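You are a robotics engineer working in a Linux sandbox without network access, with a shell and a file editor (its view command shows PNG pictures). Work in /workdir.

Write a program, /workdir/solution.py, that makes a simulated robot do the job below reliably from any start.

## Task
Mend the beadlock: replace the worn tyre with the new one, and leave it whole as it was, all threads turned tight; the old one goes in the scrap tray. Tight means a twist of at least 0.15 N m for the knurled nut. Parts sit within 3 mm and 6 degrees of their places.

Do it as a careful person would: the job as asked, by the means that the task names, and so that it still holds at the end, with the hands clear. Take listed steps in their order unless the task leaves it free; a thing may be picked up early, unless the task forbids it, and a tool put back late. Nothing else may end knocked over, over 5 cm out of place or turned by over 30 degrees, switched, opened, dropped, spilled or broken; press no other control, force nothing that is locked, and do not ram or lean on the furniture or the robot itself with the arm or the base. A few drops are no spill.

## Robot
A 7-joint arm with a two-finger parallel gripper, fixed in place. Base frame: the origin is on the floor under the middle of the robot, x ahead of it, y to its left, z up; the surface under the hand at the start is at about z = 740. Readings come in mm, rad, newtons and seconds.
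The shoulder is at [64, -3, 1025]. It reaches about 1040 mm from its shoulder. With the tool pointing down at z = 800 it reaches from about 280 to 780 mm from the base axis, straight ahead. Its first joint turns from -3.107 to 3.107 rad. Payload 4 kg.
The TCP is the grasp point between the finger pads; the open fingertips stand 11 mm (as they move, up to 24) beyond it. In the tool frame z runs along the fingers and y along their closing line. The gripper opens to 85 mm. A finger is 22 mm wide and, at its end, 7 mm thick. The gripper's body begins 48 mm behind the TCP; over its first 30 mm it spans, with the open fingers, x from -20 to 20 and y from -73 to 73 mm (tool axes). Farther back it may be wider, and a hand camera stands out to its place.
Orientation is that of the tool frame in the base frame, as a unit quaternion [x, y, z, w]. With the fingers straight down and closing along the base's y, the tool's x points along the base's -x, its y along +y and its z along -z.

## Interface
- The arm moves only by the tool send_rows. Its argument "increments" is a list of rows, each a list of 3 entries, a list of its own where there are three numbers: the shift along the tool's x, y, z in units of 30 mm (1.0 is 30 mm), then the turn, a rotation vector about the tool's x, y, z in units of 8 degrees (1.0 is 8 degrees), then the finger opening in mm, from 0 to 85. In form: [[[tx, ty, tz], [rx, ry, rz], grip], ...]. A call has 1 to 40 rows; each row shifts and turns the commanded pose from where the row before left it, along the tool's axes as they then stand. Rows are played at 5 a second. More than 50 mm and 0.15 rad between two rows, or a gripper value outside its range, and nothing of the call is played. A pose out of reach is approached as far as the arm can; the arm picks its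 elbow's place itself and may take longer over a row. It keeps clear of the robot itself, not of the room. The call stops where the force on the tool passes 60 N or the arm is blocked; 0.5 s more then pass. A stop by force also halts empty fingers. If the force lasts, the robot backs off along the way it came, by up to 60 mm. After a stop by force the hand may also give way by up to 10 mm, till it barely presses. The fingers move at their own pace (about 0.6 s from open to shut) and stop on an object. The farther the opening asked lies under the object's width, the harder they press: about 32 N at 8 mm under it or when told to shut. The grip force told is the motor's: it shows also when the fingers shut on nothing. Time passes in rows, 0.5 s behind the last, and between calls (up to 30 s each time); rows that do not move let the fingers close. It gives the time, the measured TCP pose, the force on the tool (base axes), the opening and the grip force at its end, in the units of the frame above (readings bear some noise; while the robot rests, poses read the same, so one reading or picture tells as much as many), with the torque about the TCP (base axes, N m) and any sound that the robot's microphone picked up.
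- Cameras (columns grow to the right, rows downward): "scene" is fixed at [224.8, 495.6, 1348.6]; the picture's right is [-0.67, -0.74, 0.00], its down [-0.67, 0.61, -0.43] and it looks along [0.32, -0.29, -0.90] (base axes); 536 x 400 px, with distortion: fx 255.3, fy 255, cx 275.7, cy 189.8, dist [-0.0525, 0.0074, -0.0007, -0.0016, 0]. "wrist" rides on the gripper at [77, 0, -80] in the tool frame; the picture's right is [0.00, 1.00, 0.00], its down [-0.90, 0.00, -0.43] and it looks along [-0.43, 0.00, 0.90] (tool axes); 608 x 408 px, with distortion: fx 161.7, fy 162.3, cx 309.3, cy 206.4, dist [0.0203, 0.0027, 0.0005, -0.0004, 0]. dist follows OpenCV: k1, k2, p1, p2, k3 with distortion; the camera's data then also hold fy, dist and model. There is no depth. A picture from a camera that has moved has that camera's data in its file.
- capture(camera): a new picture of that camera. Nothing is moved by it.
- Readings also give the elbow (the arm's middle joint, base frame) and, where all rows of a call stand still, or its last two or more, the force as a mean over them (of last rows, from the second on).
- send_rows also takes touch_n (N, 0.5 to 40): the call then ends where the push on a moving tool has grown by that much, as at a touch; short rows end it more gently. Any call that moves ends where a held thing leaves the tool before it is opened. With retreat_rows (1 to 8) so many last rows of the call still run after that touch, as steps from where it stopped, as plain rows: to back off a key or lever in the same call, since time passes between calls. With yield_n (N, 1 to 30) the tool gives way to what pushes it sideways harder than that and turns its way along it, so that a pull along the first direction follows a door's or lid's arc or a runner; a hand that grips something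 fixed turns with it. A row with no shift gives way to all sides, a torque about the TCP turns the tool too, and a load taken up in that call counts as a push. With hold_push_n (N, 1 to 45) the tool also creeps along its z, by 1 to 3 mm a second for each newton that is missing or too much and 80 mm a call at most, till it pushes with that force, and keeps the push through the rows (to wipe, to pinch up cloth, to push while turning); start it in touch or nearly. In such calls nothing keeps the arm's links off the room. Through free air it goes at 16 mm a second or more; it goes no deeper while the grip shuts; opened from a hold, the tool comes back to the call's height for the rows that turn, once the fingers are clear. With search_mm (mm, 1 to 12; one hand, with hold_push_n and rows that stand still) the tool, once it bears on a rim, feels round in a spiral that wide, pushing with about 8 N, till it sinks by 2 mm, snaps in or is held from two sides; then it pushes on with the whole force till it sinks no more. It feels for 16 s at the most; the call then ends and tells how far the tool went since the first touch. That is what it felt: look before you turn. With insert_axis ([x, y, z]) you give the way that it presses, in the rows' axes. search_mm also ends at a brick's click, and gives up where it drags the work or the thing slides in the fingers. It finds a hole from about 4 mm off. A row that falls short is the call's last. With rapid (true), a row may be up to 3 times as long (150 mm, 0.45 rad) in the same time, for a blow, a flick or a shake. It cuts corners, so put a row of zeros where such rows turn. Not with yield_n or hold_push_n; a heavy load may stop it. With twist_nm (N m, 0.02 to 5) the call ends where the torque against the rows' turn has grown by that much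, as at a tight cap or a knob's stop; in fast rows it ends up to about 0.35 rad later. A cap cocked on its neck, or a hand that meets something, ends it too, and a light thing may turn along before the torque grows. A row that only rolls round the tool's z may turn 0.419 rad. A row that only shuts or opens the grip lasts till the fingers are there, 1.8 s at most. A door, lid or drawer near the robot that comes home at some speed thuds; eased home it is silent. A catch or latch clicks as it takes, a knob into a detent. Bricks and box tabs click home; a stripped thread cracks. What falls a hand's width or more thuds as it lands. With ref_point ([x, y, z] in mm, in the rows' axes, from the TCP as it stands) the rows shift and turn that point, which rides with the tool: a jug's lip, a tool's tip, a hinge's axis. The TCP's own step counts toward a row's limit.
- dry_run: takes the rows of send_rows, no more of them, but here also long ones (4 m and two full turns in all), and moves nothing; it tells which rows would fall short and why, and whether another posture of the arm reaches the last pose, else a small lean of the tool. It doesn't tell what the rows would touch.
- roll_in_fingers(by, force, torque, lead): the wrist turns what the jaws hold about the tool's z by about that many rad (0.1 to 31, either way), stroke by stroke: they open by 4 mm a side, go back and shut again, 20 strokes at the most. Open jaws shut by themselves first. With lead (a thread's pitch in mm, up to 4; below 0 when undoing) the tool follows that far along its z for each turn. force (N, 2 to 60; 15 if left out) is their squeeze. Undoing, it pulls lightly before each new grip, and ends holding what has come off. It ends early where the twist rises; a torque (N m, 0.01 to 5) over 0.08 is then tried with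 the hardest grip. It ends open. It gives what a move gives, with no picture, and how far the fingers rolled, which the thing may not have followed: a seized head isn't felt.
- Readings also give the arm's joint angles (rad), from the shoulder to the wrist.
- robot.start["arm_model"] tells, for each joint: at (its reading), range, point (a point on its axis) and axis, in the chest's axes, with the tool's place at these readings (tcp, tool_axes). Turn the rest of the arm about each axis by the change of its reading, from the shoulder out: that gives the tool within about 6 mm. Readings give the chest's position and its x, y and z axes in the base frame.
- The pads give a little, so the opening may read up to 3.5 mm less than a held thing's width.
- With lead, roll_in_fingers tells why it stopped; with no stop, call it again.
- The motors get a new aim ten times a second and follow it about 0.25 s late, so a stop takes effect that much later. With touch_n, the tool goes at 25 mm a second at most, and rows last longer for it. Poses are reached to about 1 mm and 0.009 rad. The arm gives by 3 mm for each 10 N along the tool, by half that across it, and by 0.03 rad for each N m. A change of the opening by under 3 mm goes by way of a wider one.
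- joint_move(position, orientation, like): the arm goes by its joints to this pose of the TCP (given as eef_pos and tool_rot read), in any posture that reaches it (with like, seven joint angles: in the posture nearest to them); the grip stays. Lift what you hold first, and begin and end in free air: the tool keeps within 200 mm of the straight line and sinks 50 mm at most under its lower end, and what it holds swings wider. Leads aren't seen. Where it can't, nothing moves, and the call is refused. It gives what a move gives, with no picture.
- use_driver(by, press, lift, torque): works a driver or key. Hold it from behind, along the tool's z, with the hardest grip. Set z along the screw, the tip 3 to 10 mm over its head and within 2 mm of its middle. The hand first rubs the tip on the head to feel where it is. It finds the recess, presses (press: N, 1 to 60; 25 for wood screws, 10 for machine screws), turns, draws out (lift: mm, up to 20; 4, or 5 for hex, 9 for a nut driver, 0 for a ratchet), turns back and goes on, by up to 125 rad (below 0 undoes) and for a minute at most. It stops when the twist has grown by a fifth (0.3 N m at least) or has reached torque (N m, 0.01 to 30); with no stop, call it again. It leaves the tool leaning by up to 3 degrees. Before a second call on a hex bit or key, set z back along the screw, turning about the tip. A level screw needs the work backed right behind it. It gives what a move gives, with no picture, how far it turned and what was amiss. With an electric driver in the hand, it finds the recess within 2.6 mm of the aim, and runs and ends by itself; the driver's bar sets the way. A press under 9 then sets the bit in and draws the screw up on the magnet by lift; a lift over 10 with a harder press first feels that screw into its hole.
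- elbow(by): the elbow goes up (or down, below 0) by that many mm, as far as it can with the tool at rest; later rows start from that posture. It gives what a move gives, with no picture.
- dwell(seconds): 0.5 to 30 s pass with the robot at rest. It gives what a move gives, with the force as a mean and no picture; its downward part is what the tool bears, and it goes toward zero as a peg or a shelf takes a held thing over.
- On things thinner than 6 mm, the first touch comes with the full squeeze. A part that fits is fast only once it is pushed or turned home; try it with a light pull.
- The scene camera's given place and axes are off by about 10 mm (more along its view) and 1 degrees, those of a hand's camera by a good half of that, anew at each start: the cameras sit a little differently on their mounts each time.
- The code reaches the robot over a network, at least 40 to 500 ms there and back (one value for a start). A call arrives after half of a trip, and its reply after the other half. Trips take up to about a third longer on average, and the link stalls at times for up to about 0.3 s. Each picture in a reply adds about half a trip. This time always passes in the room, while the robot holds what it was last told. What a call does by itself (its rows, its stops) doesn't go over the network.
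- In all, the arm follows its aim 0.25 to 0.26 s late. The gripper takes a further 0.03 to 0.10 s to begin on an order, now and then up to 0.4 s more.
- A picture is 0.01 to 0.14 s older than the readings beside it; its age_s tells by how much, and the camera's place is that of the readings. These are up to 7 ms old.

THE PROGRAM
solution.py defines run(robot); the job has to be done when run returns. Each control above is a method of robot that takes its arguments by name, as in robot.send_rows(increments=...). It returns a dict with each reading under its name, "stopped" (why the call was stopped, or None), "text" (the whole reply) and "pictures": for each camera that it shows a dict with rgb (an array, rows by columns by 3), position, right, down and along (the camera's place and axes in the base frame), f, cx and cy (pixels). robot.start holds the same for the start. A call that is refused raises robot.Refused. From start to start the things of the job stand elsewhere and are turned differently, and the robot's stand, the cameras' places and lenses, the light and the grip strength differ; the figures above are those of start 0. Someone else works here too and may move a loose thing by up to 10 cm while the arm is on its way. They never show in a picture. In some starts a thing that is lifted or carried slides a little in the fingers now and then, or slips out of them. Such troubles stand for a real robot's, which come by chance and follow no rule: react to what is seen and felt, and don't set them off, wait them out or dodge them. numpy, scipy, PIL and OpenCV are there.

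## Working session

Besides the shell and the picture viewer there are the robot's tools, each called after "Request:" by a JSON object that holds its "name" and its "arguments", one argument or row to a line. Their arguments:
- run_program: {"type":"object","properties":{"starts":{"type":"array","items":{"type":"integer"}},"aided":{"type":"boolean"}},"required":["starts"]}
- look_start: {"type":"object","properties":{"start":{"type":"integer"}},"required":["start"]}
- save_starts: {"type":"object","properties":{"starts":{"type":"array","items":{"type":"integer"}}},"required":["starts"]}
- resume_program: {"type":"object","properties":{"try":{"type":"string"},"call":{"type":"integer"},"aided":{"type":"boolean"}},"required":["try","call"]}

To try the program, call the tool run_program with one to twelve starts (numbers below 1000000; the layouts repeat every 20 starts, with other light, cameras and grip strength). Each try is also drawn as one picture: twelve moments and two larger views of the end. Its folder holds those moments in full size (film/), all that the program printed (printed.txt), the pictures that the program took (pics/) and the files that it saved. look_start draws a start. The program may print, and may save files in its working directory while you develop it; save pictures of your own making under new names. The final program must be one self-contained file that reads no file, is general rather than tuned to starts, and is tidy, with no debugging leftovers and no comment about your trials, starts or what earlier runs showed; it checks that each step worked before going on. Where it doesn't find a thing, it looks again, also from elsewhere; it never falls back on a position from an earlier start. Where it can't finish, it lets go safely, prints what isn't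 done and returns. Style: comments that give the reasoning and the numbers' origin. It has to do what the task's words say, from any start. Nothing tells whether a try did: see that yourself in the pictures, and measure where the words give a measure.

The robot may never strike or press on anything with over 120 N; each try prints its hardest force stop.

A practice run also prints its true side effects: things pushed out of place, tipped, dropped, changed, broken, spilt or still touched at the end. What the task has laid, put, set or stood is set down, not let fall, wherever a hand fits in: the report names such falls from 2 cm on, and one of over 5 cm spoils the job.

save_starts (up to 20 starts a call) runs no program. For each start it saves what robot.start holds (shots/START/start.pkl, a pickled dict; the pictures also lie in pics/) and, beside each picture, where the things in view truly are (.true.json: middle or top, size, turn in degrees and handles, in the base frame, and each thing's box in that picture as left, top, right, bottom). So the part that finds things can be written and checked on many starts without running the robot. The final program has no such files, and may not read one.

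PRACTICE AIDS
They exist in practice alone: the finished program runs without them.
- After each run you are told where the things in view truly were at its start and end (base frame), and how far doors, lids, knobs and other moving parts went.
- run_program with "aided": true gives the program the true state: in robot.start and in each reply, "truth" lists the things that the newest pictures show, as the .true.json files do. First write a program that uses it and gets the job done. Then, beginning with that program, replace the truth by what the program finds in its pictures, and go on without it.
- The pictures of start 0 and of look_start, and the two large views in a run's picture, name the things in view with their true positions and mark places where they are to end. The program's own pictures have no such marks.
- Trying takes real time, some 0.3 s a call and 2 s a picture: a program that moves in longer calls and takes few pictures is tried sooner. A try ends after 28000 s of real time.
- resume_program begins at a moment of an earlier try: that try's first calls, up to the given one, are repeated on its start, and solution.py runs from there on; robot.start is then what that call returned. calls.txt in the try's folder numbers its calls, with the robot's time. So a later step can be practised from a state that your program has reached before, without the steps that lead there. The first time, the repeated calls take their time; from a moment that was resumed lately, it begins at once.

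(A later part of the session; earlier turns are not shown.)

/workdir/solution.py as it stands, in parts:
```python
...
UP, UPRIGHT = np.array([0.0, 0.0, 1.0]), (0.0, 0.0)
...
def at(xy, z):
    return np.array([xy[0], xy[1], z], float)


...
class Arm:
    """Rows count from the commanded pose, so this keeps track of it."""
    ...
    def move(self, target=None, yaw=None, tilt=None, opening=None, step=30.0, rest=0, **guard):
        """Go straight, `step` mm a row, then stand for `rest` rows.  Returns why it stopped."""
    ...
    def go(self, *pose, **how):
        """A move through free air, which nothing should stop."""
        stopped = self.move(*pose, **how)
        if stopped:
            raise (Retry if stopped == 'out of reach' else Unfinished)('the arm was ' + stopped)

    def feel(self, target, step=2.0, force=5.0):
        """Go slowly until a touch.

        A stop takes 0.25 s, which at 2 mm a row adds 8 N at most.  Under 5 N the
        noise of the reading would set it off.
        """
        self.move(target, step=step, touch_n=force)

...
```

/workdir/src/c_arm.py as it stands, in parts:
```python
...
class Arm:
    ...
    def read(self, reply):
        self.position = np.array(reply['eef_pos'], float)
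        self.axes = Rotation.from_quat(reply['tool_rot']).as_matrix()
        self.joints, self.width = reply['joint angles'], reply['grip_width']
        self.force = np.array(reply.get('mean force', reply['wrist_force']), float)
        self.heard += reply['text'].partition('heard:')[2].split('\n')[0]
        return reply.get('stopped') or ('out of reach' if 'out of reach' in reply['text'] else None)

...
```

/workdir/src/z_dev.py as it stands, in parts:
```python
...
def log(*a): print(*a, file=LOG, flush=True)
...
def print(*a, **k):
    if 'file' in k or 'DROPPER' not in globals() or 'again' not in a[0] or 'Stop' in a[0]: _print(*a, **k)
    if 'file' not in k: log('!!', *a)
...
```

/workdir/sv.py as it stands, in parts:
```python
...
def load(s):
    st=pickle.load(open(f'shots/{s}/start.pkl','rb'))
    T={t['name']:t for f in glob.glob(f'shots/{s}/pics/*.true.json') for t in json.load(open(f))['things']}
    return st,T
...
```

Request:
{"name": "run_program", "arguments": {
  "starts": [16,20,21,22,23,24,25,26,27,28,29,30],
  "aided": true
}}

```text
start 16: the program ran to its end; ended at 723 s after 216 calls; force stops 0; side effects: none; picture: runs/040_start16/film.png
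truly, at the start (base frame, mm): inner rim middle [280.0, 517.0, 772.0], turned 0.0 degrees; new tyre middle [152.0, 549.0, 762.0], turned 180.0 degrees; outer rim middle [280.0, 517.0, 806.0], turned 0.0 degrees; knurled nut middle [280.0, 517.0, 830.0], turned 0.0 degrees; hub cap middle [280.0, 517.0, 842.0], turned 0.0 degrees; worn tyre middle [280.0, 517.0, 785.0], turned 0.0 degrees; scrap tray top [458.0, 467.0, 744.0], turned 7.0 degrees; sand ladder middle [670.0, 371.0, 752.0], turned 0.0 degrees
truly, at the end (base frame, mm): inner rim middle [280.0, 517.0, 772.0], turned -5.0 degrees; new tyre middle [280.0, 517.0, 785.0], turned -164.0 degrees; outer rim middle [280.0, 517.0, 806.0], turned 0.0 degrees; knurled nut middle [280.0, 517.0, 829.0], turned 53.0 degrees; hub cap middle [280.0, 517.0, 842.0], turned 0.0 degrees; worn tyre middle [462.0, 466.0, 766.0], turned -22.0 degrees; scrap tray top [457.0, 467.0, 744.0], turned 7.0 degrees; scrap tray middle [457.0, 467.0, 753.0], turned 7.0 degrees; leaflet middle [363.0, 831.0, 873.0], turned 2.0 degrees; green jerry can middle [644.0, 567.0, 764.0], turned -7.0 degrees; thumb nut middle [657.0, 497.0, 748.0], turned 0.0 degrees; sand ladder middle [670.0, 433.0, 752.0], turned 0.0 degrees
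The new tyre is on, the wheel is whole and tight, the worn tyre is in the tray.

start 20: the program ran to its end; ended at 762 s after 215 calls; force stops 0; side effects: none; picture: runs/040_start20/film.png
truly, at the start (base frame, mm): inner rim middle [330.0, 517.0, 772.0], turned 0.0 degrees; new tyre middle [197.0, 461.0, 762.0], turned 83.0 degrees; outer rim middle [330.0, 517.0, 806.0], turned 0.0 degrees; knurled nut middle [330.0, 517.0, 830.0], turned 0.0 degrees; hub cap middle [330.0, 517.0, 842.0], turned 0.0 degrees; worn tyre middle [330.0, 517.0, 785.0], turned 0.0 degrees; scrap tray top [503.0, 573.0, 744.0], turned 35.0 degrees
truly, at the end (base frame, mm): inner rim middle [330.0, 517.0, 772.0], turned 2.0 degrees; new tyre middle [330.0, 517.0, 785.0], turned 74.0 degrees; outer rim middle [330.0, 517.0, 806.0], turned 1.0 degrees; knurled nut middle [330.0, 517.0, 829.0], turned -45.0 degrees; hub cap middle [330.0, 517.0, 842.0], turned -2.0 degrees; worn tyre middle [503.0, 572.0, 766.0], turned 10.0 degrees; scrap tray top [503.0, 573.0, 744.0], turned 35.0 degrees; scrap tray middle [503.0, 573.0, 753.0], turned 35.0 degrees; leaflet middle [407.0, 851.0, 873.0], turned 10.0 degrees; green jerry can middle [694.0, 567.0, 764.0], turned -7.0 degrees; thumb nut middle [707.0, 497.0, 748.0], turned 0.0 degrees; sand ladder middle [720.0, 433.0, 752.0], turned 0.0 degrees
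The new tyre is on, the wheel is whole and tight, the worn tyre is in the tray.

start 21: the program ran to its end; ended at 751 s after 217 calls; force stops 0; side effects: none; picture: runs/040_start21/film.png
truly, at the start (base frame, mm): new tyre middle [455.0, -267.0, 762.0], turned 5.0 degrees; outer rim middle [417.0, -430.0, 806.0], turned -90.0 degrees; brass hub weight middle [417.0, -430.0, 820.0], turned -90.0 degrees; knurled nut middle [417.0, -430.0, 830.0], turned -90.0 degrees; hub cap middle [417.0, -430.0, 842.0], turned -90.0 degrees; worn tyre middle [417.0, -430.0, 785.0], turned -90.0 degrees; scrap tray top [474.0, -613.0, 744.0], turned -55.0 degrees; red fuse middle [509.0, 79.0, 756.0], turned -90.0 degrees; narrow terminal plug middle [565.0, 83.0, 758.0], turned -90.0 degrees; relay middle [619.0, 87.0, 761.0], turned -90.0 degrees; blue fuse middle [509.0, 155.0, 756.0], turned -90.0 degrees; wide terminal plug middle [565.0, 143.0, 758.0], turned -90.0 degrees; fuse holder middle [567.0, 117.0, 747.0], turned -90.0 degrees; radio module middle [619.0, 145.0, 754.0], turned -90.0 degrees; heat sink middle [666.0, 234.0, 748.0], turned -90.0 degrees
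truly, at the end (base frame, mm): inner rim middle [417.0, -430.0, 772.0], turned -89.0 degrees; new tyre middle [417.0, -430.0, 785.0], turned -12.0 degrees; outer rim middle [418.0, -430.0, 806.0], turned -90.0 degrees; knurled nut middle [417.0, -430.0, 829.0], turned -49.0 degrees; hub cap middle [417.0, -430.0, 842.0], turned -87.0 degrees; worn tyre middle [475.0, -615.0, 766.0], turned -56.0 degrees; scrap tray top [474.0, -613.0, 744.0], turned -55.0 degrees; scrap tray middle [474.0, -613.0, 753.0], turned -55.0 degrees; leaflet middle [705.0, -442.0, 873.0], turned -92.0 degrees; green jerry can middle [467.0, -794.0, 764.0], turned -97.0 degrees
The new tyre is on, the wheel is whole and tight, the worn tyre is in the tray.

start 22: the program ran to its end; ended at 534 s after 190 calls; force stops 0; side effects: none; picture: runs/040_start22/film.png
truly, at the start (base frame, mm): inner rim middle [230.0, 567.0, 772.0], turned 0.0 degrees; new tyre middle [136.0, 694.0, 762.0], turned -175.0 degrees; outer rim middle [230.0, 567.0, 806.0], turned 0.0 degrees; knurled nut middle [230.0, 567.0, 830.0], turned 0.0 degrees; hub cap middle [230.0, 567.0, 842.0], turned 0.0 degrees; worn tyre middle [230.0, 567.0, 785.0], turned 0.0 degrees; scrap tray top [398.0, 659.0, 744.0], turned 34.0 degrees; red fuse middle [-279.0, 659.0, 756.0], turned 0.0 degrees; narrow terminal plug middle [-283.0, 715.0, 758.0], turned 0.0 degrees
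truly, at the end (base frame, mm): inner rim middle [230.0, 567.0, 772.0], turned 1.0 degrees; new tyre middle [230.0, 567.0, 785.0], turned 176.0 degrees; outer rim middle [142.0, 460.0, 751.0], turned 27.0 degrees; brass hub weight middle [334.0, 507.0, 743.0], turned -12.0 degrees; knurled nut middle [111.0, 567.0, 745.0], turned 152.0 degrees; hub cap middle [230.0, 447.0, 746.0], turned -34.0 degrees; worn tyre middle [400.0, 660.0, 766.0], turned 1.0 degrees; scrap tray top [398.0, 659.0, 744.0], turned 34.0 degrees; scrap tray middle [398.0, 659.0, 753.0], turned 34.0 degrees
outer rim: the jaws closed to 0 mm; trying again
Stopped: the arm was stopped in row 4: the arm was blocked (arm near the robot's body); the commanded pose is now the measured one.  Not done: put on the outer rim, put on the brass weight, put on the knurled nut, put on the hub cap.

start 23: the program ran to its end; ended at 809 s after 243 calls; force stops 0; side effects: none; picture: runs/040_start23/film.png
truly, at the start (base frame, mm): inner rim middle [417.0, -330.0, 772.0], turned -90.0 degrees; new tyre middle [472.0, -186.0, 762.0], turned -95.0 degrees; outer rim middle [417.0, -330.0, 806.0], turned -90.0 degrees; knurled nut middle [417.0, -330.0, 830.0], turned -90.0 degrees; hub cap middle [417.0, -330.0, 842.0], turned -90.0 degrees; worn tyre middle [417.0, -330.0, 785.0], turned -90.0 degrees; scrap tray top [359.0, -487.0, 744.0], turned -96.0 degrees; scrap tray middle [359.0, -487.0, 753.0], turned -96.0 degrees; sand ladder middle [271.0, -720.0, 752.0], turned -90.0 degrees; ladder rest middle [302.0, -720.0, 745.0], turned -90.0 degrees
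truly, at the end (base frame, mm): inner rim middle [417.0, -330.0, 772.0], turned -89.0 degrees; new tyre middle [417.0, -329.0, 785.0], turned -115.0 degrees; outer rim middle [417.0, -330.0, 806.0], turned -95.0 degrees; knurled nut middle [417.0, -330.0, 829.0], turned -24.0 degrees; hub cap middle [417.0, -330.0, 842.0], turned -91.0 degrees; worn tyre middle [357.0, -488.0, 766.0], turned -103.0 degrees; scrap tray top [358.0, -487.0, 744.0], turned -96.0 degrees; scrap tray middle [358.0, -487.0, 753.0], turned -96.0 degrees; leaflet middle [745.0, -390.0, 873.0], turned -100.0 degrees; thumb nut middle [397.0, -707.0, 748.0], turned -90.0 degrees; sand ladder middle [333.0, -720.0, 752.0], turned -90.0 degrees
new tyre: the jaws closed to 0 mm; trying again
The new tyre is on, the wheel is whole and tight, the worn tyre is in the tray.

start 24: the program ran to its end; ended at 756 s after 216 calls; force stops 0; side effects: none; picture: runs/040_start24/film.png
truly, at the start (base frame, mm): inner rim middle [330.0, 467.0, 772.0], turned 0.0 degrees; new tyre middle [180.0, 515.0, 762.0], turned 168.0 degrees; outer rim middle [330.0, 467.0, 806.0], turned 0.0 degrees; brass hub weight middle [330.0, 467.0, 820.0], turned 0.0 degrees; knurled nut middle [330.0, 467.0, 830.0], turned 0.0 degrees; hub cap middle [330.0, 467.0, 842.0], turned 0.0 degrees; worn tyre middle [330.0, 467.0, 785.0], turned 0.0 degrees; scrap tray top [486.0, 518.0, 744.0], turned 9.0 degrees; sand ladder middle [720.0, 321.0, 752.0], turned 0.0 degrees; ladder rest middle [720.0, 352.0, 745.0], turned 0.0 degrees; sand ladder middle [720.0, 383.0, 752.0], turned 0.0 degrees; scrap tray middle [486.0, 518.0, 753.0], turned 9.0 degrees; thumb nut middle [707.0, 447.0,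 748.0], turned 0.0 degrees
truly, at the end (base frame, mm): inner rim middle [330.0, 467.0, 772.0], turned -1.0 degrees; new tyre middle [330.0, 466.0, 785.0], turned 151.0 degrees; outer rim middle [330.0, 467.0, 806.0], turned 4.0 degrees; knurled nut middle [330.0, 467.0, 829.0], turned 56.0 degrees; hub cap middle [330.0, 466.0, 844.0], turned -2.0 degrees; worn tyre middle [488.0, 517.0, 766.0], turned -14.0 degrees; scrap tray top [486.0, 518.0, 744.0], turned 9.0 degrees; scrap tray middle [486.0, 518.0, 753.0], turned 9.0 degrees; leaflet middle [385.0, 761.0, 873.0], turned 7.0 degrees; green jerry can middle [694.0, 517.0, 764.0], turned -7.0 degrees; thumb nut middle [707.0, 447.0, 748.0], turned 0.0 degrees
The new tyre is on, the wheel is whole and tight, the worn tyre is in the tray.

start 25: the program ran to its end; ended at 763 s after 213 calls; force stops 0; side effects: none; picture: runs/040_start25/film.png
truly, at the start (base frame, mm): inner rim middle [430.0, 517.0, 772.0], turned 0.0 degrees; new tyre middle [278.0, 477.0, 762.0], turned 26.0 degrees; outer rim middle [430.0, 517.0, 806.0], turned 0.0 degrees; knurled nut middle [430.0, 517.0, 830.0], turned 0.0 degrees; hub cap middle [430.0, 517.0, 842.0], turned 0.0 degrees; worn tyre middle [430.0, 517.0, 785.0], turned 0.0 degrees; scrap tray top [594.0, 423.0, 744.0], turned 5.0 degrees; red fuse middle [-79.0, 609.0, 756.0], turned 0.0 degrees; narrow terminal plug middle [-83.0, 665.0, 758.0], turned 0.0 degrees; blue fuse middle [-155.0, 609.0, 756.0], turned 0.0 degrees; fuse holder middle [-117.0, 667.0, 747.0], turned 0.0 degrees; relay middle [-87.0, 719.0, 761.0], turned 0.0 degrees; wide terminal plug middle [-143.0, 665.0, 758.0], turned 0.0 degrees
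truly, at the end (base frame, mm): inner rim middle [430.0, 517.0, 772.0], turned 1.0 degrees; new tyre middle [430.0, 516.0, 785.0], turned 16.0 degrees; outer rim middle [430.0, 517.0, 806.0], turned 0.0 degrees; knurled nut middle [430.0, 517.0, 829.0], turned 75.0 degrees; hub cap middle [430.0, 517.0, 842.0], turned -1.0 degrees; worn tyre middle [595.0, 422.0, 766.0], turned -12.0 degrees; scrap tray top [595.0, 423.0, 744.0], turned 5.0 degrees; scrap tray middle [595.0, 423.0, 753.0], turned 5.0 degrees; leaflet middle [475.0, 791.0, 873.0], turned -3.0 degrees; green jerry can middle [794.0, 567.0, 764.0], turned -7.0 degrees; thumb nut middle [807.0, 497.0, 748.0], turned 0.0 degrees
The new tyre is on, the wheel is whole and tight, the worn tyre is in the tray.

start 26: the program ran to its end; ended at 848 s after 263 calls; force stops 0; side effects: none; picture: runs/040_start26/film.png
truly, at the start (base frame, mm): inner rim middle [330.0, 467.0, 772.0], turned 0.0 degrees; new tyre middle [201.0, 462.0, 762.0], turned 179.0 degrees; outer rim middle [330.0, 467.0, 806.0], turned 0.0 degrees; knurled nut middle [330.0, 467.0, 830.0], turned 0.0 degrees; hub cap middle [330.0, 467.0, 842.0], turned 0.0 degrees; worn tyre middle [330.0, 467.0, 785.0], turned 0.0 degrees; scrap tray top [526.0, 480.0, 744.0], turned 14.0 degrees; red fuse middle [-179.0, 559.0, 756.0], turned 0.0 degrees
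truly, at the end (base frame, mm): inner rim middle [330.0, 467.0, 772.0], turned -2.0 degrees; new tyre middle [330.0, 467.0, 785.0], turned 171.0 degrees; outer rim middle [330.0, 467.0, 806.0], turned 6.0 degrees; knurled nut middle [330.0, 467.0, 829.0], turned 96.0 degrees; hub cap middle [330.0, 467.0, 842.0], turned 0.0 degrees; worn tyre middle [528.0, 481.0, 766.0], turned -6.0 degrees; scrap tray top [525.0, 480.0, 744.0], turned 14.0 degrees; leaflet middle [391.0, 701.0, 873.0], turned -6.0 degrees; scrap tray middle [525.0, 480.0, 753.0], turned 14.0 degrees; green jerry can middle [694.0, 517.0, 764.0], turned -7.0 degrees; thumb nut middle [707.0, 447.0, 748.0], turned 0.0 degrees; sand ladder middle [720.0, 383.0, 752.0], turned 0.0 degrees
brass weight: it slipped out of the fingers; trying again
brass weight: it lies badly; laying it flat
The new tyre is on, the wheel is whole and tight, the worn tyre is in the tray.

start 27: the program ran to its end; ended at 767 s after 215 calls; force stops 0; side effects: none; picture: runs/040_start27/film.png
truly, at the start (base frame, mm): inner rim middle [330.0, 567.0, 772.0], turned 0.0 degrees; new tyre middle [119.0, 613.0, 762.0], turned 69.0 degrees; outer rim middle [330.0, 567.0, 806.0], turned 0.0 degrees; knurled nut middle [330.0, 567.0, 830.0], turned 0.0 degrees; hub cap middle [330.0, 567.0, 842.0], turned 0.0 degrees; worn tyre middle [330.0, 567.0, 785.0], turned 0.0 degrees; scrap tray top [527.0, 577.0, 744.0], turned 13.0 degrees; scrap tray middle [527.0, 577.0, 753.0], turned 13.0 degrees
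truly, at the end (base frame, mm): inner rim middle [330.0, 567.0, 772.0], turned -1.0 degrees; new tyre middle [329.0, 566.0, 785.0], turned 50.0 degrees; outer rim middle [330.0, 567.0, 806.0], turned 0.0 degrees; knurled nut middle [330.0, 567.0, 829.0], turned 167.0 degrees; hub cap middle [330.0, 567.0, 842.0], turned -1.0 degrees; worn tyre middle [528.0, 577.0, 766.0], turned -13.0 degrees; scrap tray top [527.0, 577.0, 744.0], turned 13.0 degrees; scrap tray middle [527.0, 577.0, 753.0], turned 13.0 degrees; leaflet middle [336.0, 837.0, 873.0], turned -4.0 degrees; sand ladder middle [720.0, 483.0, 752.0], turned 0.0 degrees
The new tyre is on, the wheel is whole and tight, the worn tyre is in the tray.

start 28: the program ran to its end; ended at 790 s after 217 calls; force stops 0; side effects: none; picture: runs/040_start28/film.png
truly, at the start (base frame, mm): new tyre middle [516.0, -255.0, 762.0], turned 3.0 degrees; outer rim middle [417.0, -380.0, 806.0], turned -90.0 degrees; knurled nut middle [417.0, -380.0, 830.0], turned -90.0 degrees; hub cap middle [417.0, -380.0, 842.0], turned -90.0 degrees; worn tyre middle [417.0, -380.0, 785.0], turned -90.0 degrees; scrap tray top [366.0, -559.0, 744.0], turned -113.0 degrees
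truly, at the end (base frame, mm): inner rim middle [417.0, -380.0, 772.0], turned -92.0 degrees; new tyre middle [417.0, -380.0, 785.0], turned -15.0 degrees; outer rim middle [417.0, -380.0, 806.0], turned -93.0 degrees; knurled nut middle [417.0, -380.0, 829.0], turned -32.0 degrees; hub cap middle [417.0, -380.0, 842.0], turned -90.0 degrees; worn tyre middle [365.0, -562.0, 766.0], turned -118.0 degrees; scrap tray top [365.0, -559.0, 744.0], turned -113.0 degrees; scrap tray middle [365.0, -559.0, 753.0], turned -113.0 degrees; leaflet middle [737.0, -410.0, 873.0], turned -79.0 degrees; green jerry can middle [467.0, -744.0, 764.0], turned -97.0 degrees; thumb nut middle [397.0, -757.0, 748.0], turned -90.0 degrees; sand ladder middle [333.0, -770.0, 752.0], turned -90.0 degrees
The new tyre is on, the wheel is whole and tight, the worn tyre is in the tray.

start 29: the program ran to its end; ended at 738 s after 213 calls; force stops 0; side effects: none; picture: runs/040_start29/film.png
truly, at the start (base frame, mm): new tyre middle [80.0, 573.0, 762.0], turned 134.0 degrees; outer rim middle [230.0, 517.0, 806.0], turned 0.0 degrees; knurled nut middle [230.0, 517.0, 830.0], turned 0.0 degrees; hub cap middle [230.0, 517.0, 842.0], turned 0.0 degrees; worn tyre middle [230.0, 517.0, 785.0], turned 0.0 degrees; scrap tray top [392.0, 576.0, 744.0], turned 15.0 degrees; sand ladder middle [620.0, 371.0, 752.0], turned 0.0 degrees; ladder rest middle [620.0, 402.0, 745.0], turned 0.0 degrees; sand ladder middle [620.0, 433.0, 752.0], turned 0.0 degrees; thumb nut middle [607.0, 497.0, 748.0], turned 0.0 degrees; thumb nut middle [665.0, 497.0, 748.0], turned 0.0 degrees; green jerry can middle [594.0, 567.0, 764.0], turned -7.0 degrees; scrap tray middle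 [392.0, 576.0, 753.0], turned 15.0 degrees; red jerry can middle [660.0, 560.0, 764.0], turned 4.0 degrees
truly, at the end (base frame, mm): inner rim middle [230.0, 517.0, 772.0], turned -3.0 degrees; new tyre middle [230.0, 517.0, 785.0], turned 119.0 degrees; outer rim middle [230.0, 517.0, 806.0], turned 0.0 degrees; knurled nut middle [230.0, 517.0, 829.0], turned 157.0 degrees; hub cap middle [230.0, 517.0, 842.0], turned 0.0 degrees; worn tyre middle [393.0, 575.0, 766.0], turned -25.0 degrees; scrap tray top [392.0, 576.0, 744.0], turned 15.0 degrees; scrap tray middle [392.0, 576.0, 753.0], turned 15.0 degrees; leaflet middle [357.0, 844.0, 873.0], turned 17.0 degrees; sand ladder middle [620.0, 433.0, 752.0], turned 0.0 degrees
The new tyre is on, the wheel is whole and tight, the worn tyre is in the tray.

start 30: the program ran to its end; ended at 814 s after 246 calls; force stops 0; side effects: none; picture: runs/040_start30/film.png
truly, at the start (base frame, mm): new tyre middle [179.0, 583.0, 762.0], turned 13.0 degrees; outer rim middle [330.0, 517.0, 806.0], turned 0.0 degrees; brass hub weight middle [330.0, 517.0, 820.0], turned 0.0 degrees; knurled nut middle [330.0, 517.0, 830.0], turned 0.0 degrees; hub cap middle [330.0, 517.0, 842.0], turned 0.0 degrees; worn tyre middle [330.0, 517.0, 785.0], turned 0.0 degrees; scrap tray top [480.0, 501.0, 744.0], turned -6.0 degrees; red fuse middle [-179.0, 609.0, 756.0], turned 0.0 degrees; blue fuse middle [-255.0, 609.0, 756.0], turned 0.0 degrees; narrow terminal plug middle [-183.0, 665.0, 758.0], turned 0.0 degrees; wide terminal plug middle [-243.0, 665.0, 758.0], turned 0.0 degrees; fuse holder middle [-217.0, 667.0, 747.0], turned 0.0 degrees; relay middle [-187.0, 719.0, 761.0], turned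 0.0 degrees; radio module middle [-245.0, 719.0, 754.0], turned 0.0 degrees
truly, at the end (base frame, mm): inner rim middle [330.0, 517.0, 772.0], turned 2.0 degrees; new tyre middle [330.0, 516.0, 785.0], turned 2.0 degrees; outer rim middle [330.0, 517.0, 806.0], turned 3.0 degrees; knurled nut middle [330.0, 517.0, 829.0], turned 47.0 degrees; hub cap middle [330.0, 517.0, 844.0], turned -3.0 degrees; worn tyre middle [480.0, 499.0, 766.0], turned -35.0 degrees; scrap tray top [480.0, 501.0, 744.0], turned -6.0 degrees; scrap tray middle [480.0, 501.0, 753.0], turned -6.0 degrees; leaflet middle [403.0, 865.0, 873.0], turned -18.0 degrees; sand ladder middle [720.0, 433.0, 752.0], turned 0.0 degrees
new tyre: the jaws closed to 0 mm; trying again
The new tyre is on, the wheel is whole and tight, the worn tyre is in the tray.
```

```bash
cd /workdir; for s in 24 30 25; do echo == $s; grep ">> put_on hub cap" -A40 runs/040_start$s/log.txt | sed 's/PIC.*\(nut\[[^]]*\]\).*\(cap\[[^]]*\] y[-0-9]* t[0-9]*\).*/PIC \1 \2/' | cut -c1-170 | tail -17; done
```

```text
== 24
204 t740 send 6r g0  -> 329.4 465.9 904.2 y-0.52 F -0.2 0.5 0.1 w16.8 j3 0.2 j7 -1.5 
205 t741 send 3r g0  -> 330.2 466.1 873.3 y-0.52 F 0.2 -0.1 0.0 w16.8 j3 0.2 j7 -1.4 
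206 t744 send 12r g0 touch_n=5.0 -> 329.5 467.8 861.3 y-0.52 F -1.0 -0.8 -0.1 w16.8 j3 0.2 j7 -1.4 stopped in row 10: TOUCH
     set_down (330.5,467.1;836.0) -0.52 851.00 = 1.10 
207 t745 send 8r g0 touch_n=14 -> 329.7 467.9 860.3 y-0.52 F -1.7 -0.4 1.6 w16.8 j3 0.2 j7 -1.4 stopped in row 6: TOUCH
208 t746 send 1r g0  -> 329.6 467.9 860.3 y-0.52 F -1.4 -0.9 0.9 w16.8 j3 0.2 j7 -1.4 
209 t749 send 8r g0 touch_n=20 -> 329.6 467.7 860.1 y-0.52 F -0.8 -0.5 2.9 w16.8 j3 0.2 j7 -1.4 stopped in row 8: TOUCH
210 t750 send 1r g0  -> 329.5 466.9 859.9 y-0.52 F -0.2 0.4 1.9 w16.8 j3 0.2 j7 -1.4 
211 t751 send 3r g40  -> 329.2 466.6 858.8 y-0.52 F 0.2 0.2 0.3 w40.3 j3 0.2 j7 -1.4 heard: snap
212 t752 send 3r g40  -> 329.4 468.7 904.4 y-0.52 F -0.2 0.7 0.5 w40.3 j3 0.2 j7 -1.5 
213 t753 join  -> 330.3 467.7 905.1 y-0.52 F -0.4 0.7 -0.4 w40.3 j3 0.2 j7 -1.5 
     best_yaw hub cap (330.5,467.1;836.0) 0.00 = -0.52 
214 t755 send 3r g60  -> 330.6 466.7 906.2 y-0.52 F -0.3 0.0 -0.1 w60.3 j3 0.2 j7 -1.5 
215 PIC nut[330,467,829] cap[330,466,844] y-2 t0
     level_on_spindle hub cap [330.5 467.1] = 839.31 
216 t756 send 2r g85  -> 330.3 466.9 961.7 y-0.52 F 0.5 -0.8 -0.1 w85.3 j3 0.2 j7 -1.5 
!! The new tyre is on, the wheel is whole and tight, the worn tyre is in the tray.
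== 30
234 t797 send 6r g0  -> 328.5 515.1 905.0 y-0.47 F 0.2 1.1 -0.0 w16.9  
235 t798 send 3r g0  -> 328.9 517.0 875.7 y-0.47 F -0.7 -0.3 -0.1 w16.9  
236 t801 send 12r g0 touch_n=5.0 -> 329.2 517.4 862.5 y-0.47 F -0.4 -0.2 2.3 w16.9  stopped in row 9: TOUCH
     set_down (329.8,516.8;836.0) -0.47 851.00 = 1.10 
237 t803 send 8r g0 touch_n=14 -> 329.3 517.3 860.5 y-0.47 F 0.4 1.0 0.8 w16.9  stopped in row 8: TOUCH
238 t804 send 1r g0  -> 329.0 517.4 860.4 y-0.47 F 0.2 -0.0 1.1 w16.9  
239 t806 send 8r g0 touch_n=20 -> 329.0 517.5 860.3 y-0.47 F 0.2 0.0 2.6 w16.9  stopped in row 8: TOUCH
240 t807 send 1r g0  -> 329.1 517.6 860.3 y-0.47 F -0.0 -0.6 2.5 w16.9  
241 t809 send 3r g40  -> 328.5 518.5 858.4 y-0.47 F -0.1 -0.2 0.2 w40.7  heard: snap
242 t810 send 4r g40  -> 329.0 518.6 903.6 y-0.47 F 0.7 0.2 0.0 w40.7  
243 t811 join  -> 329.3 517.6 904.9 y-0.47 F -0.3 0.3 -0.1 w40.7  
     best_yaw hub cap (329.8,516.8;836.0) 0.00 = -0.47 
244 t812 send 3r g60  -> 329.6 516.7 904.7 y-0.47 F 0.0 -0.2 0.1 w60.4  
245 PIC nut[330,517,829] cap[330,517,844] y-3 t0
     level_on_spindle hub cap [329.8 516.8] = 839.05 
246 t814 send 2r g85  -> 329.5 517.5 959.3 y-0.47 F 0.6 0.6 -0.5 w85.4  
!! The new tyre is on, the wheel is whole and tight, the worn tyre is in the tray.
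== 25
201 t745 send 6r g0 touch_n=15 -> 430.8 397.7 791.5 y-0.97 F 0.1 0.2 0.1 w16.6 j3 0.2 j7 -1.6 
202 t746 send 4r g0  -> 429.3 399.1 905.7 y-0.97 F -0.4 -0.3 -0.8 w16.6 j3 0.2 j7 -1.7 
203 t748 send 6r g0  -> 430.2 518.4 904.4 y-0.62 F 0.2 0.8 0.0 w16.6 j3 0.2 j7 -1.5 
204 t750 send 3r g0  -> 429.8 519.2 876.1 y-0.62 F 1.5 -0.2 0.0 w16.6 j3 0.2 j7 -1.5 
205 t753 send 12r g0 touch_n=5.0 -> 429.5 517.6 861.9 y-0.62 F -1.0 0.8 0.1 w16.6 j3 0.2 j7 -1.5 stopped in row 10: TOUCH
     set_down (430.1,516.9;836.0) -0.62 851.00 = 1.20 
206 t755 send 8r g0 touch_n=14 -> 429.1 517.9 860.4 y-0.62 F -0.9 0.1 -0.9 w16.6 j3 0.2 j7 -1.5 heard: snap / stopped in row 7: TOUCH
207 t756 send 1r g0  -> 429.1 517.9 860.4 y-0.62 F -0.5 -0.5 -0.1 w16.6 j3 0.2 j7 -1.5 
208 t758 send 3r g40  -> 429.3 518.0 860.3 y-0.62 F -0.0 -0.2 0.1 w40.3 j3 0.2 j7 -1.5 
209 t759 send 3r g40  -> 429.9 516.9 906.0 y-0.62 F -0.4 -0.1 -0.8 w40.3 j3 0.2 j7 -1.5 
210 t760 join  -> 429.4 518.5 905.1 y-0.62 F -0.5 0.3 0.1 w40.3 j3 0.2 j7 -1.5 
     best_yaw hub cap (430.1,516.9;836.0) 0.00 = -0.61 
211 t761 send 3r g60  -> 429.9 517.0 905.5 y-0.62 F 0.2 0.1 -0.2 w60.1 j3 0.2 j7 -1.5 
212 PIC nut[430,517,829] cap[430,517,842] y-1 t0
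     level_on_spindle hub cap [430.1 516.9] = 838.56 
213 t763 send 2r g85  -> 429.5 517.3 960.8 y-0.62 F -0.2 -0.1 -0.6 w84.6 j3 0.2 j7 -1.5 
!! The new tyre is on, the wheel is whole and tight, the worn tyre is in the tray.
```

```bash
cd /workdir; grep ">> put_on outer rim" -A60 runs/040_start22/log.txt | sed 's/PIC.*\(rim\[[^]]*\] y[-0-9]* t[0-9]*\).*/PIC \1/' | cut -c1-220
```

```text
>> put_on outer rim
     best_yaw outer rim (142.1,458.7;740.0) 0.00 = 0.05 
142 t439 send 6r g60  -> 142.3 458.7 905.3 y0.05 F -0.1 -0.6 0.3 w60.1  
143 PIC rim[142,458,751] y19 t0
     find_part outer rim [142.1 458.7] 160 = (141.9,457.9;740.0) 
     best_yaw outer rim (141.9,457.9;740.0) 0.00 = -0.10 
144 t441 send 4r g60  -> 141.9 458.8 905.3 y-0.10 F -0.0 0.1 0.2 w60.1  
145 t443 send 5r g33  -> 141.5 457.1 820.9 y-0.10 F 0.1 -0.3 0.4 w32.7  
146 t445 send 9r g33 touch_n=7 -> 141.6 457.8 775.6 y-0.10 F 0.6 0.1 0.5 w32.7  
147 t447 send 4r g0  -> 141.6 457.9 775.6 y-0.10 F 0.1 -0.0 0.2 w0.1  
148 t449 send 3r g33  -> 141.6 457.9 775.6 y-0.10 F -0.2 -0.1 -0.0 w32.7  
149 t451 send 4r g33  -> 141.1 458.5 821.4 y-0.10 F 0.0 -0.2 0.5 w32.7  
150 t452 send 3r g33  -> 141.2 458.3 904.6 y-0.10 F -0.3 -0.1 0.2 w32.7  
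!! outer rim: the jaws closed to 0 mm; trying again
>> put_on outer rim
151 t453 send 1r g33  -> 141.4 459.0 924.9 y-0.10 F -1.7 0.1 -0.3 w32.7  
152 t456 send 9r g85  -> 150.0 446.5 924.2 y-0.95 F -0.1 -0.1 0.1 w85.2 j3 0.3 j7 -2.2 
153 t457 send 2r g85  -> 150.0 446.5 924.1 y-0.95 F 0.1 0.2 0.1 w85.2 j3 0.3 j7 -2.2 
154 PIC rim[66,477,751] y23 t0
155 t461 send 14r g85  -> 154.7 467.0 924.9 y0.62 F 0.0 -0.0 -0.2 w85.2  
156 PIC rim[66,477,751] y23 t0
157 t465 send 14r g85  -> 132.7 470.7 923.8 y2.19 F 0.2 0.1 0.0 w85.2 j3 -0.5 j7 0.5 
158 PIC rim[66,477,751] y23 t0
159 t469 send 14r g85  -> 130.1 450.1 924.8 y-2.53 F -0.4 0.2 0.0 w85.2 j3 -0.9 j7 1.9 
160 PIC rim[66,477,751] y23 t0
     find_fallen outer rim = (65.4,476.5;739.7 tilt 2 az 1) 0.61 (7.0s)
161 t478 send 7r g85  -> 49.3 473.7 923.9 y-3.13 F -0.2 0.2 -0.2 w85.2 j3 -0.7 j7 1.2 
162 t481 send 7r g85  -> 50.9 474.5 803.1 y-3.12 F 0.3 0.1 -0.7 w85.2 j3 -0.6 j7 1.1 
163 PIC rim[66,477,751] y23 t0
164 t485 send 14r g85  -> 65.7 489.0 802.4 y1.59 F -0.0 -0.2 -0.1 w85.2 j3 -0.2 j7 -0.1 
165 PIC rim[66,477,751] y23 t0
166 t489 send 14r g85  -> 81.1 475.7 802.7 y0.01 F 0.2 -0.1 0.0 w85.2 j3 0.2 j7 -1.3 
167 PIC rim[66,477,751] y23 t0
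168 t492 send 12r g85  -> 70.1 459.8 802.6 y-1.28 F -0.3 0.3 0.3 w85.2 j3 0.6 j7 -2.3 
169 PIC rim[66,477,751] y23 t0
     find_fallen outer rim = (65.7,476.9;739.8 tilt 0 az -33) 0.72 (7.0s)
     examine outer rim = (65.7,476.9;740.0) (14.3s)
     best_yaw outer rim (65.7,476.9;740.0) 0.00 = -0.00 
170 t502 send 4r g85  -> 69.4 459.3 906.1 y-1.28 F 0.4 -0.6 -0.2 w85.2 j3 1.0 j7 -2.2 
171 t505 send 12r g60  -> 65.5 477.6 905.1 y-0.01 F 0.1 -0.2 0.1 w60.3 j3 0.9 j7 -1.0 
172 t507 send 5r g33  -> 65.7 478.1 821.1 y-0.01 F 0.1 -0.4 0.4 w33.1 j3 0.8 j7 -1.0 
173 t510 send 9r g33 touch_n=7 -> 65.1 476.1 775.8 y-0.01 F -0.4 -0.5 -0.5 w33.1 j3 0.8 j7 -0.9 
174 t512 send 4r g0  -> 65.3 476.3 776.3 y-0.01 F 0.1 -0.3 1.4 w20.7 j3 0.8 j7 -0.9 
175 t514 send 6r g0 touch_n=15 -> 65.5 477.2 801.1 y-0.01 F -0.4 0.0 -0.6 w20.7 j3 0.8 j7 -0.9 
176 t515 send 4r g0  -> 64.3 477.3 890.9 y-0.01 F 0.3 0.6 -0.4 w20.7 j3 0.9 j7 -1.0 stops so far: 1 / stopped in row 4: the arm was blocked (arm near the robot's body)
!! Stopped: the arm was stopped in row 4: the arm was blocked (arm near the robot's body); the commanded pose is now the measured one.  Not done: put on the outer rim, put on the brass weight, put on the knurled nut, put
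     free_spot outer rim = (142.1,458.7;740.0) 
     best_yaw outer rim (142.1,458.7;740.0) 0.00 = 0.05 
177 t516 send 1r g0  -> 63.3 476.1 905.1 y-0.00 F 0.1 -0.2 -0.2 w20.7 j3 1.0 j7 -1.0 stops so far: 1
178 t518 send 5r g0  -> 142.6 456.9 904.0 y0.06 F 0.3 0.0 -0.3 w20.7 j3 1.0 j7 -0.8 stops so far: 1
179 PIC rim[143,457,879] y27 t0
     still_free outer rim (142.1,458.7;740.0) = True 
180 t521 send 5r g0  -> 141.4 459.0 827.0 y0.06 F -0.2 -0.2 -0.4 w20.7 j3 0.9 j7 -0.7 stops so far: 1
181 t523 send 8r g0 touch_n=5 -> 140.9 459.2 786.3 y0.06 F 0.0 0.0 -0.9 w20.7 j3 0.8 j7 -0.7 stops so far: 1
182 t526 send 10r g0 touch_n=5.0 -> 141.8 459.8 776.0 y0.06 F -0.1 0.2 0.4 w20.7 j3 0.8 j7 -0.6 stops so far: 1 / stopped in row 8: TOUCH
     set_down (142.1,458.7;740.0) 0.05 791.00 = -0.30 
183 t527 send 3r g33  -> 141.4 459.0 776.2 y0.06 F 0.2 0.1 -0.1 w32.8 j3 0.8 j7 -0.6 stops so far: 1
184 t529 send 4r g33  -> 141.0 458.3 821.8 y0.06 F 1.2 0.4 0.9 w32.8 j3 0.8 j7 -0.7 stops so far: 1
185 t530 send 3r g33  -> 141.7 456.6 907.0 y0.06 F 0.9 0.5 0.5 w32.8 j3 1.0 j7 -0.8 stops so far: 1
186 t532 send 3r g47  -> 141.3 456.4 906.7 y0.06 F -0.2 -0.0 0.1 w46.6 j3 1.0 j7 -0.8 stops so far: 1
187 t533 send 1r g47  -> 142.1 456.0 935.7 y0.06 F 0.1 0.3 -0.2 w46.6 j3 1.1 j7 -0.8 stops so far: 1
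```

View /workdir/runs/040_start22/film.png

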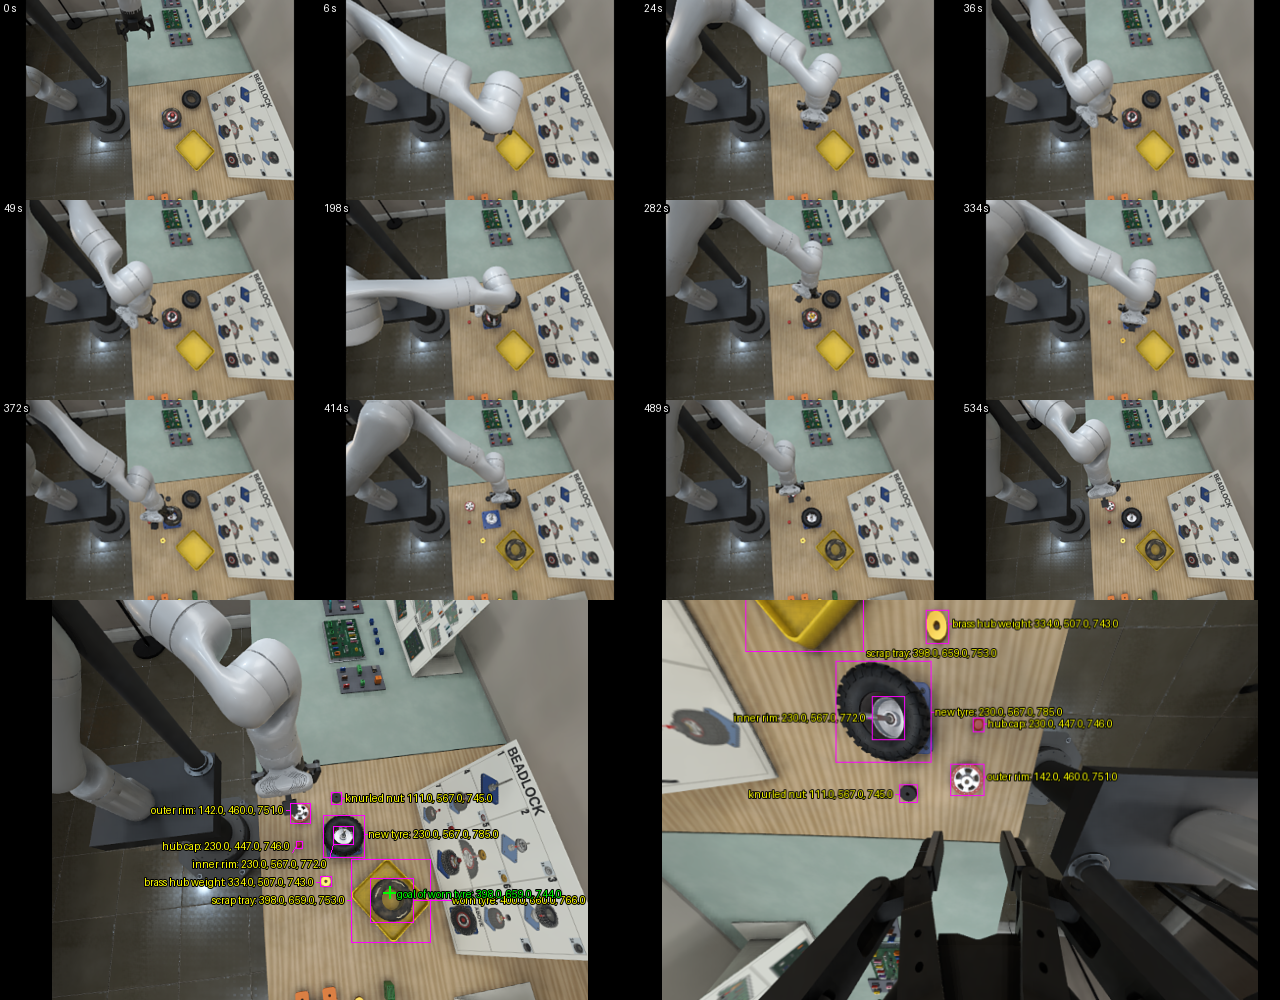

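```bash
cd /workdir; for d in runs/02[5-9]_start* runs/03[1-5]_start* runs/040_start*; do python3 - $d <<'E'
import sys,re
d=sys.argv[1]
try: L=open(d+'/log.txt').read().split('\n')
except: sys.exit()
for i,l in enumerate(L):
    if 'heard' in l and 'snap' in l:
        z=None
        for k in L[i:]:
            m=re.search(r'cap\[[^],]*,[^],]*,(\d+)\]',k)
            if m: z=m[1]; break
        print('%-12s'%d[5:], z, re.sub(r' j3.*j7 \S+','',l)[:130])
E
done | sort -k2,2n; grep -l "blocked" runs/*/log.txt
```

```text
025_start0   None 3 502.2 go [329.8 517.4 862.3] y-0.47 g0 -> [329.5 517.3 861.1] F [-2.02 -2.79 10.56] Tz 0.06 w 16.8 heard: snap
026_start7   842 205 t728 send 8r g0 touch_n=14 -> 331.0 566.8 860.2 y-0.44 F -2.3 -1.0 0.8 w16.8 heard: snap / stopped in row 7: TOUCH
026_start8   842 204 t734 send 8r g0 touch_n=14 -> 417.4 -379.6 861.6 y-2.38 F -0.1 0.5 0.0 w16.8 heard: snap / stopped in row 5: TOUCH
027_start0   842 206 t752 send 8r g0 touch_n=14 -> 329.5 517.1 861.0 y-0.48 F -1.0 -0.5 0.0 w16.9 heard: snap / stopped in row 7: TOUCH
027_start10  842 206 t778 send 8r g0 touch_n=14 -> 329.8 517.0 861.0 y-0.48 F -0.6 0.4 -0.9 w16.9 heard: snap / stopped in row 7: TOUCH
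027_start11  842 215 t741 send 8r g0 touch_n=14 -> 329.3 517.1 862.2 y-0.47 F -0.1 -0.1 0.6 w16.8 heard: snap / stopped in row 7: TOUCH
027_start12  842 219 t733 send 8r g0 touch_n=14 -> 329.9 466.9 860.9 y-0.52 F -0.8 -0.2 -0.2 w17.1 heard: snap / stopped in row 6: TOUCH
027_start14  842 227 t753 send 8r g0 touch_n=14 -> 417.5 -379.3 860.3 y-2.53 F 1.0 -0.5 0.2 w16.5 heard: snap / stopped in row 6: TOUCH
027_start15  842 218 t760 send 8r g0 touch_n=14 -> 229.4 517.2 860.6 y-0.32 F -0.2 -0.5 -0.9 w16.8 heard: snap / stopped in row 6: TOUCH
027_start3   842 206 t718 send 8r g0 touch_n=14 -> 417.7 -329.4 860.9 y-2.32 F 1.1 1.6 -0.2 w16.7 heard: snap / stopped in row 5: TOUCH
027_start4   842 214 t723 send 8r g0 touch_n=14 -> 329.0 467.4 861.1 y-0.52 F -1.6 1.5 -0.3 w16.8 heard: snap / stopped in row 5: TOUCH
027_start5   842 206 t765 send 8r g0 touch_n=14 -> 429.5 517.3 860.9 y-0.62 F -0.2 0.9 0.5 w16.8 heard: snap / stopped in row 6: TOUCH
027_start6   842 205 t696 send 8r g0 touch_n=14 -> 330.1 466.9 859.9 y-0.52 F -3.1 -0.1 -2.5 w16.8 heard: snap / stopped in row 7: TOUCH
027_start9   842 217 t746 send 8r g0 touch_n=14 -> 229.8 517.0 860.1 y-0.31 F -0.2 -2.1 1.8 w16.5 heard: snap / stopped in row 6: TOUCH
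032_start2   842 666 t1783 send 8r g0 touch_n=14 -> 231.0 566.8 859.3 y2.99 F 0.0 0.5 -0.7 w16.8 heard: snap / stopped in row 6: TOUCH
034_start1   842 526 t1457 send 8r g0 touch_n=14 -> 417.5 -429.7 860.0 y-2.68 F 0.5 -0.6 -3.2 w16.8 heard: snap / stopped in row 7: TOUCH
034_start7   842 580 t1567 send 3r g40  -> 330.2 567.2 859.2 y-1.56 F -0.0 0.1 0.1 w39.6 heard: snap
034_start7   842 612 t1627 send 8r g0 touch_n=14 -> 330.5 566.7 861.6 y-0.49 F 0.2 0.4 -0.4 w16.5 heard: snap / stopped in row 7: TOUCH
035_start3   842 336 t1009 send 8r g0 touch_n=14 -> 417.4 -329.3 861.3 y-2.32 F 0.1 0.3 0.0 w16.7 heard: snap / stopped in row 6: TOUCH
035_start6   842 415 t1218 send 8r g0 touch_n=14 -> 329.9 466.9 860.2 y-0.52 F -0.3 -0.3 -0.7 w16.9 heard: snap / stopped in row 6: TOUCH
035_start8   842 499 t1468 send 8r g0 touch_n=14 -> 417.5 -379.7 861.5 y-2.40 F -0.5 -0.3 -0.3 w16.6 heard: snap / stopped in row 5: TOUCH
040_start16  842 209 t716 send 8r g0 touch_n=14 -> 280.1 516.9 860.0 y-0.40 F -0.3 -0.2 -2.1 w16.6  heard: snap / stopped in row 6: TOUCH
040_start20  842 208 t754 send 8r g0 touch_n=14 -> 329.4 516.9 859.8 y-0.47 F -0.5 0.5 -1.1 w16.9  heard: snap / stopped in row 7: TOUCH
040_start21  842 210 t744 send 8r g0 touch_n=14 -> 417.2 -429.7 859.5 y-2.52 F 2.0 1.0 -2.0 w16.5 heard: snap / stopped in row 7: TOUCH
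040_start23  842 236 t802 send 8r g0 touch_n=14 -> 417.3 -330.0 859.3 y-2.32 F 0.1 -0.7 -2.6 w16.8 heard: snap / stopped in row 6: TOUCH
040_start25  842 206 t755 send 8r g0 touch_n=14 -> 429.1 517.9 860.4 y-0.62 F -0.9 0.1 -0.9 w16.6 heard: snap / stopped in row 7: TOUCH
040_start26  842 256 t841 send 8r g0 touch_n=14 -> 329.9 467.2 861.4 y-0.52 F -1.7 -1.8 0.6 w16.9 heard: snap / stopped in row 5: TOUCH
040_start27  842 208 t760 send 8r g0 touch_n=14 -> 329.9 566.9 861.0 y-0.44 F 0.5 0.8 0.2 w16.9  heard: snap / stopped in row 7: TOUCH
040_start28  842 210 t783 send 8r g0 touch_n=14 -> 416.6 -380.4 861.8 y-2.39 F 0.9 0.2 -1.1 w16.7 heard: snap / stopped in row 7: TOUCH
040_start29  842 206 t731 send 8r g0 touch_n=14 -> 229.9 517.1 861.0 y-0.31 F 0.2 -0.7 1.0 w16.8  heard: snap / stopped in row 7: TOUCH
040_start24  844 211 t751 send 3r g40  -> 329.2 466.6 858.8 y-0.52 F 0.2 0.2 0.3 w40.3 heard: snap
040_start30  844 241 t809 send 3r g40  -> 328.5 518.5 858.4 y-0.47 F -0.1 -0.2 0.2 w40.7  heard: snap
runs/040_start22/log.txt
```

```bash
cd /workdir; cat > src/x_exp5.py <<'E'

def run(robot):
    arm = Arm(robot); axis = np.array([330.3, 467.0])
    def show(tag=''):
        t = [t for t in robot.capture(camera='wrist')['truth'] if t['name'] == 'hub cap']
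        print(tag, np.round(arm.position, 1), np.round(arm.force, 1), arm.heard, t and (t[0]['centre'], t[0]['tilt'], t[0]['foot_top_z'], t[0]['yaw'])); arm.heard = ''
    show()
    arm.go(at(axis, 885), opening=40); arm.go(at(axis, 862), step=5); arm.go(opening=0, rest=4)
    print(arm.move(arm.aim + 8 * UP, step=1, touch_n=4)); show('pull')
    arm.go(opening=40, rest=3); arm.go(at(axis, 890)); show('open')
    arm.go(opening=0, rest=4)
    for f in (5, 10, 15, 20, 30):
        arm.feel(at(axis, 855), force=f); arm.go(rest=2); z = arm.position[2]
        arm.go(at(axis, 885), rest=1); show('press %d z %.1f' % (f, z))
E
cat src/[a-d]_*.py src/x_exp5.py > solution.py; python3 - <<'E'
import pickle
for d,c in (('040_start24',215),('040_start30',245),('040_start25',212),('040_start24',14)):
    p=pickle.load(open('runs/%s/p%03d.pkl'%(d,c),'rb'))
    print(d,[t for t in p['truth'] if t['name'] in('hub cap','knurled nut')])
E
```

```text
040_start24 [{'name': 'knurled nut', 'centre': [330.0, 467.0, 829.0], 'size': [30.0, 30.0, 11.0], 'yaw': 56.0, 'tilt': 0, 'foot_top_z': [824.0, 835.0]}, {'name': 'hub cap', 'centre': [330.0, 466.0, 844.0], 'size': [17.0, 17.0, 13.0], 'yaw': -2.0, 'tilt': 0, 'foot_top_z': [837.0, 850.0]}]
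040_start30 [{'name': 'knurled nut', 'centre': [330.0, 517.0, 829.0], 'size': [30.0, 30.0, 11.0], 'yaw': 47.0, 'tilt': 0, 'foot_top_z': [824.0, 835.0]}, {'name': 'hub cap', 'centre': [330.0, 517.0, 844.0], 'size': [17.0, 17.0, 13.0], 'yaw': -3.0, 'tilt': 0, 'foot_top_z': [837.0, 850.0]}]
040_start25 [{'name': 'knurled nut', 'centre': [430.0, 517.0, 829.0], 'size': [30.0, 30.0, 11.0], 'yaw': 75.0, 'tilt': 0, 'foot_top_z': [824.0, 835.0]}, {'name': 'hub cap', 'centre': [430.0, 517.0, 842.0], 'size': [17.0, 17.0, 13.0], 'yaw': -1.0, 'tilt': 0, 'foot_top_z': [836.0, 849.0]}]
040_start24 [{'name': 'knurled nut', 'centre': [330.0, 467.0, 830.0], 'size': [30.0, 30.0, 11.0], 'yaw': 0.0, 'tilt': 0, 'foot_top_z': [824.0, 835.0]}, {'name': 'hub cap', 'centre': [330.0, 467.0, 842.0], 'size': [17.0, 17.0, 13.0], 'yaw': 0.0, 'tilt': 0, 'foot_top_z': [836.0, 849.0]}]
```

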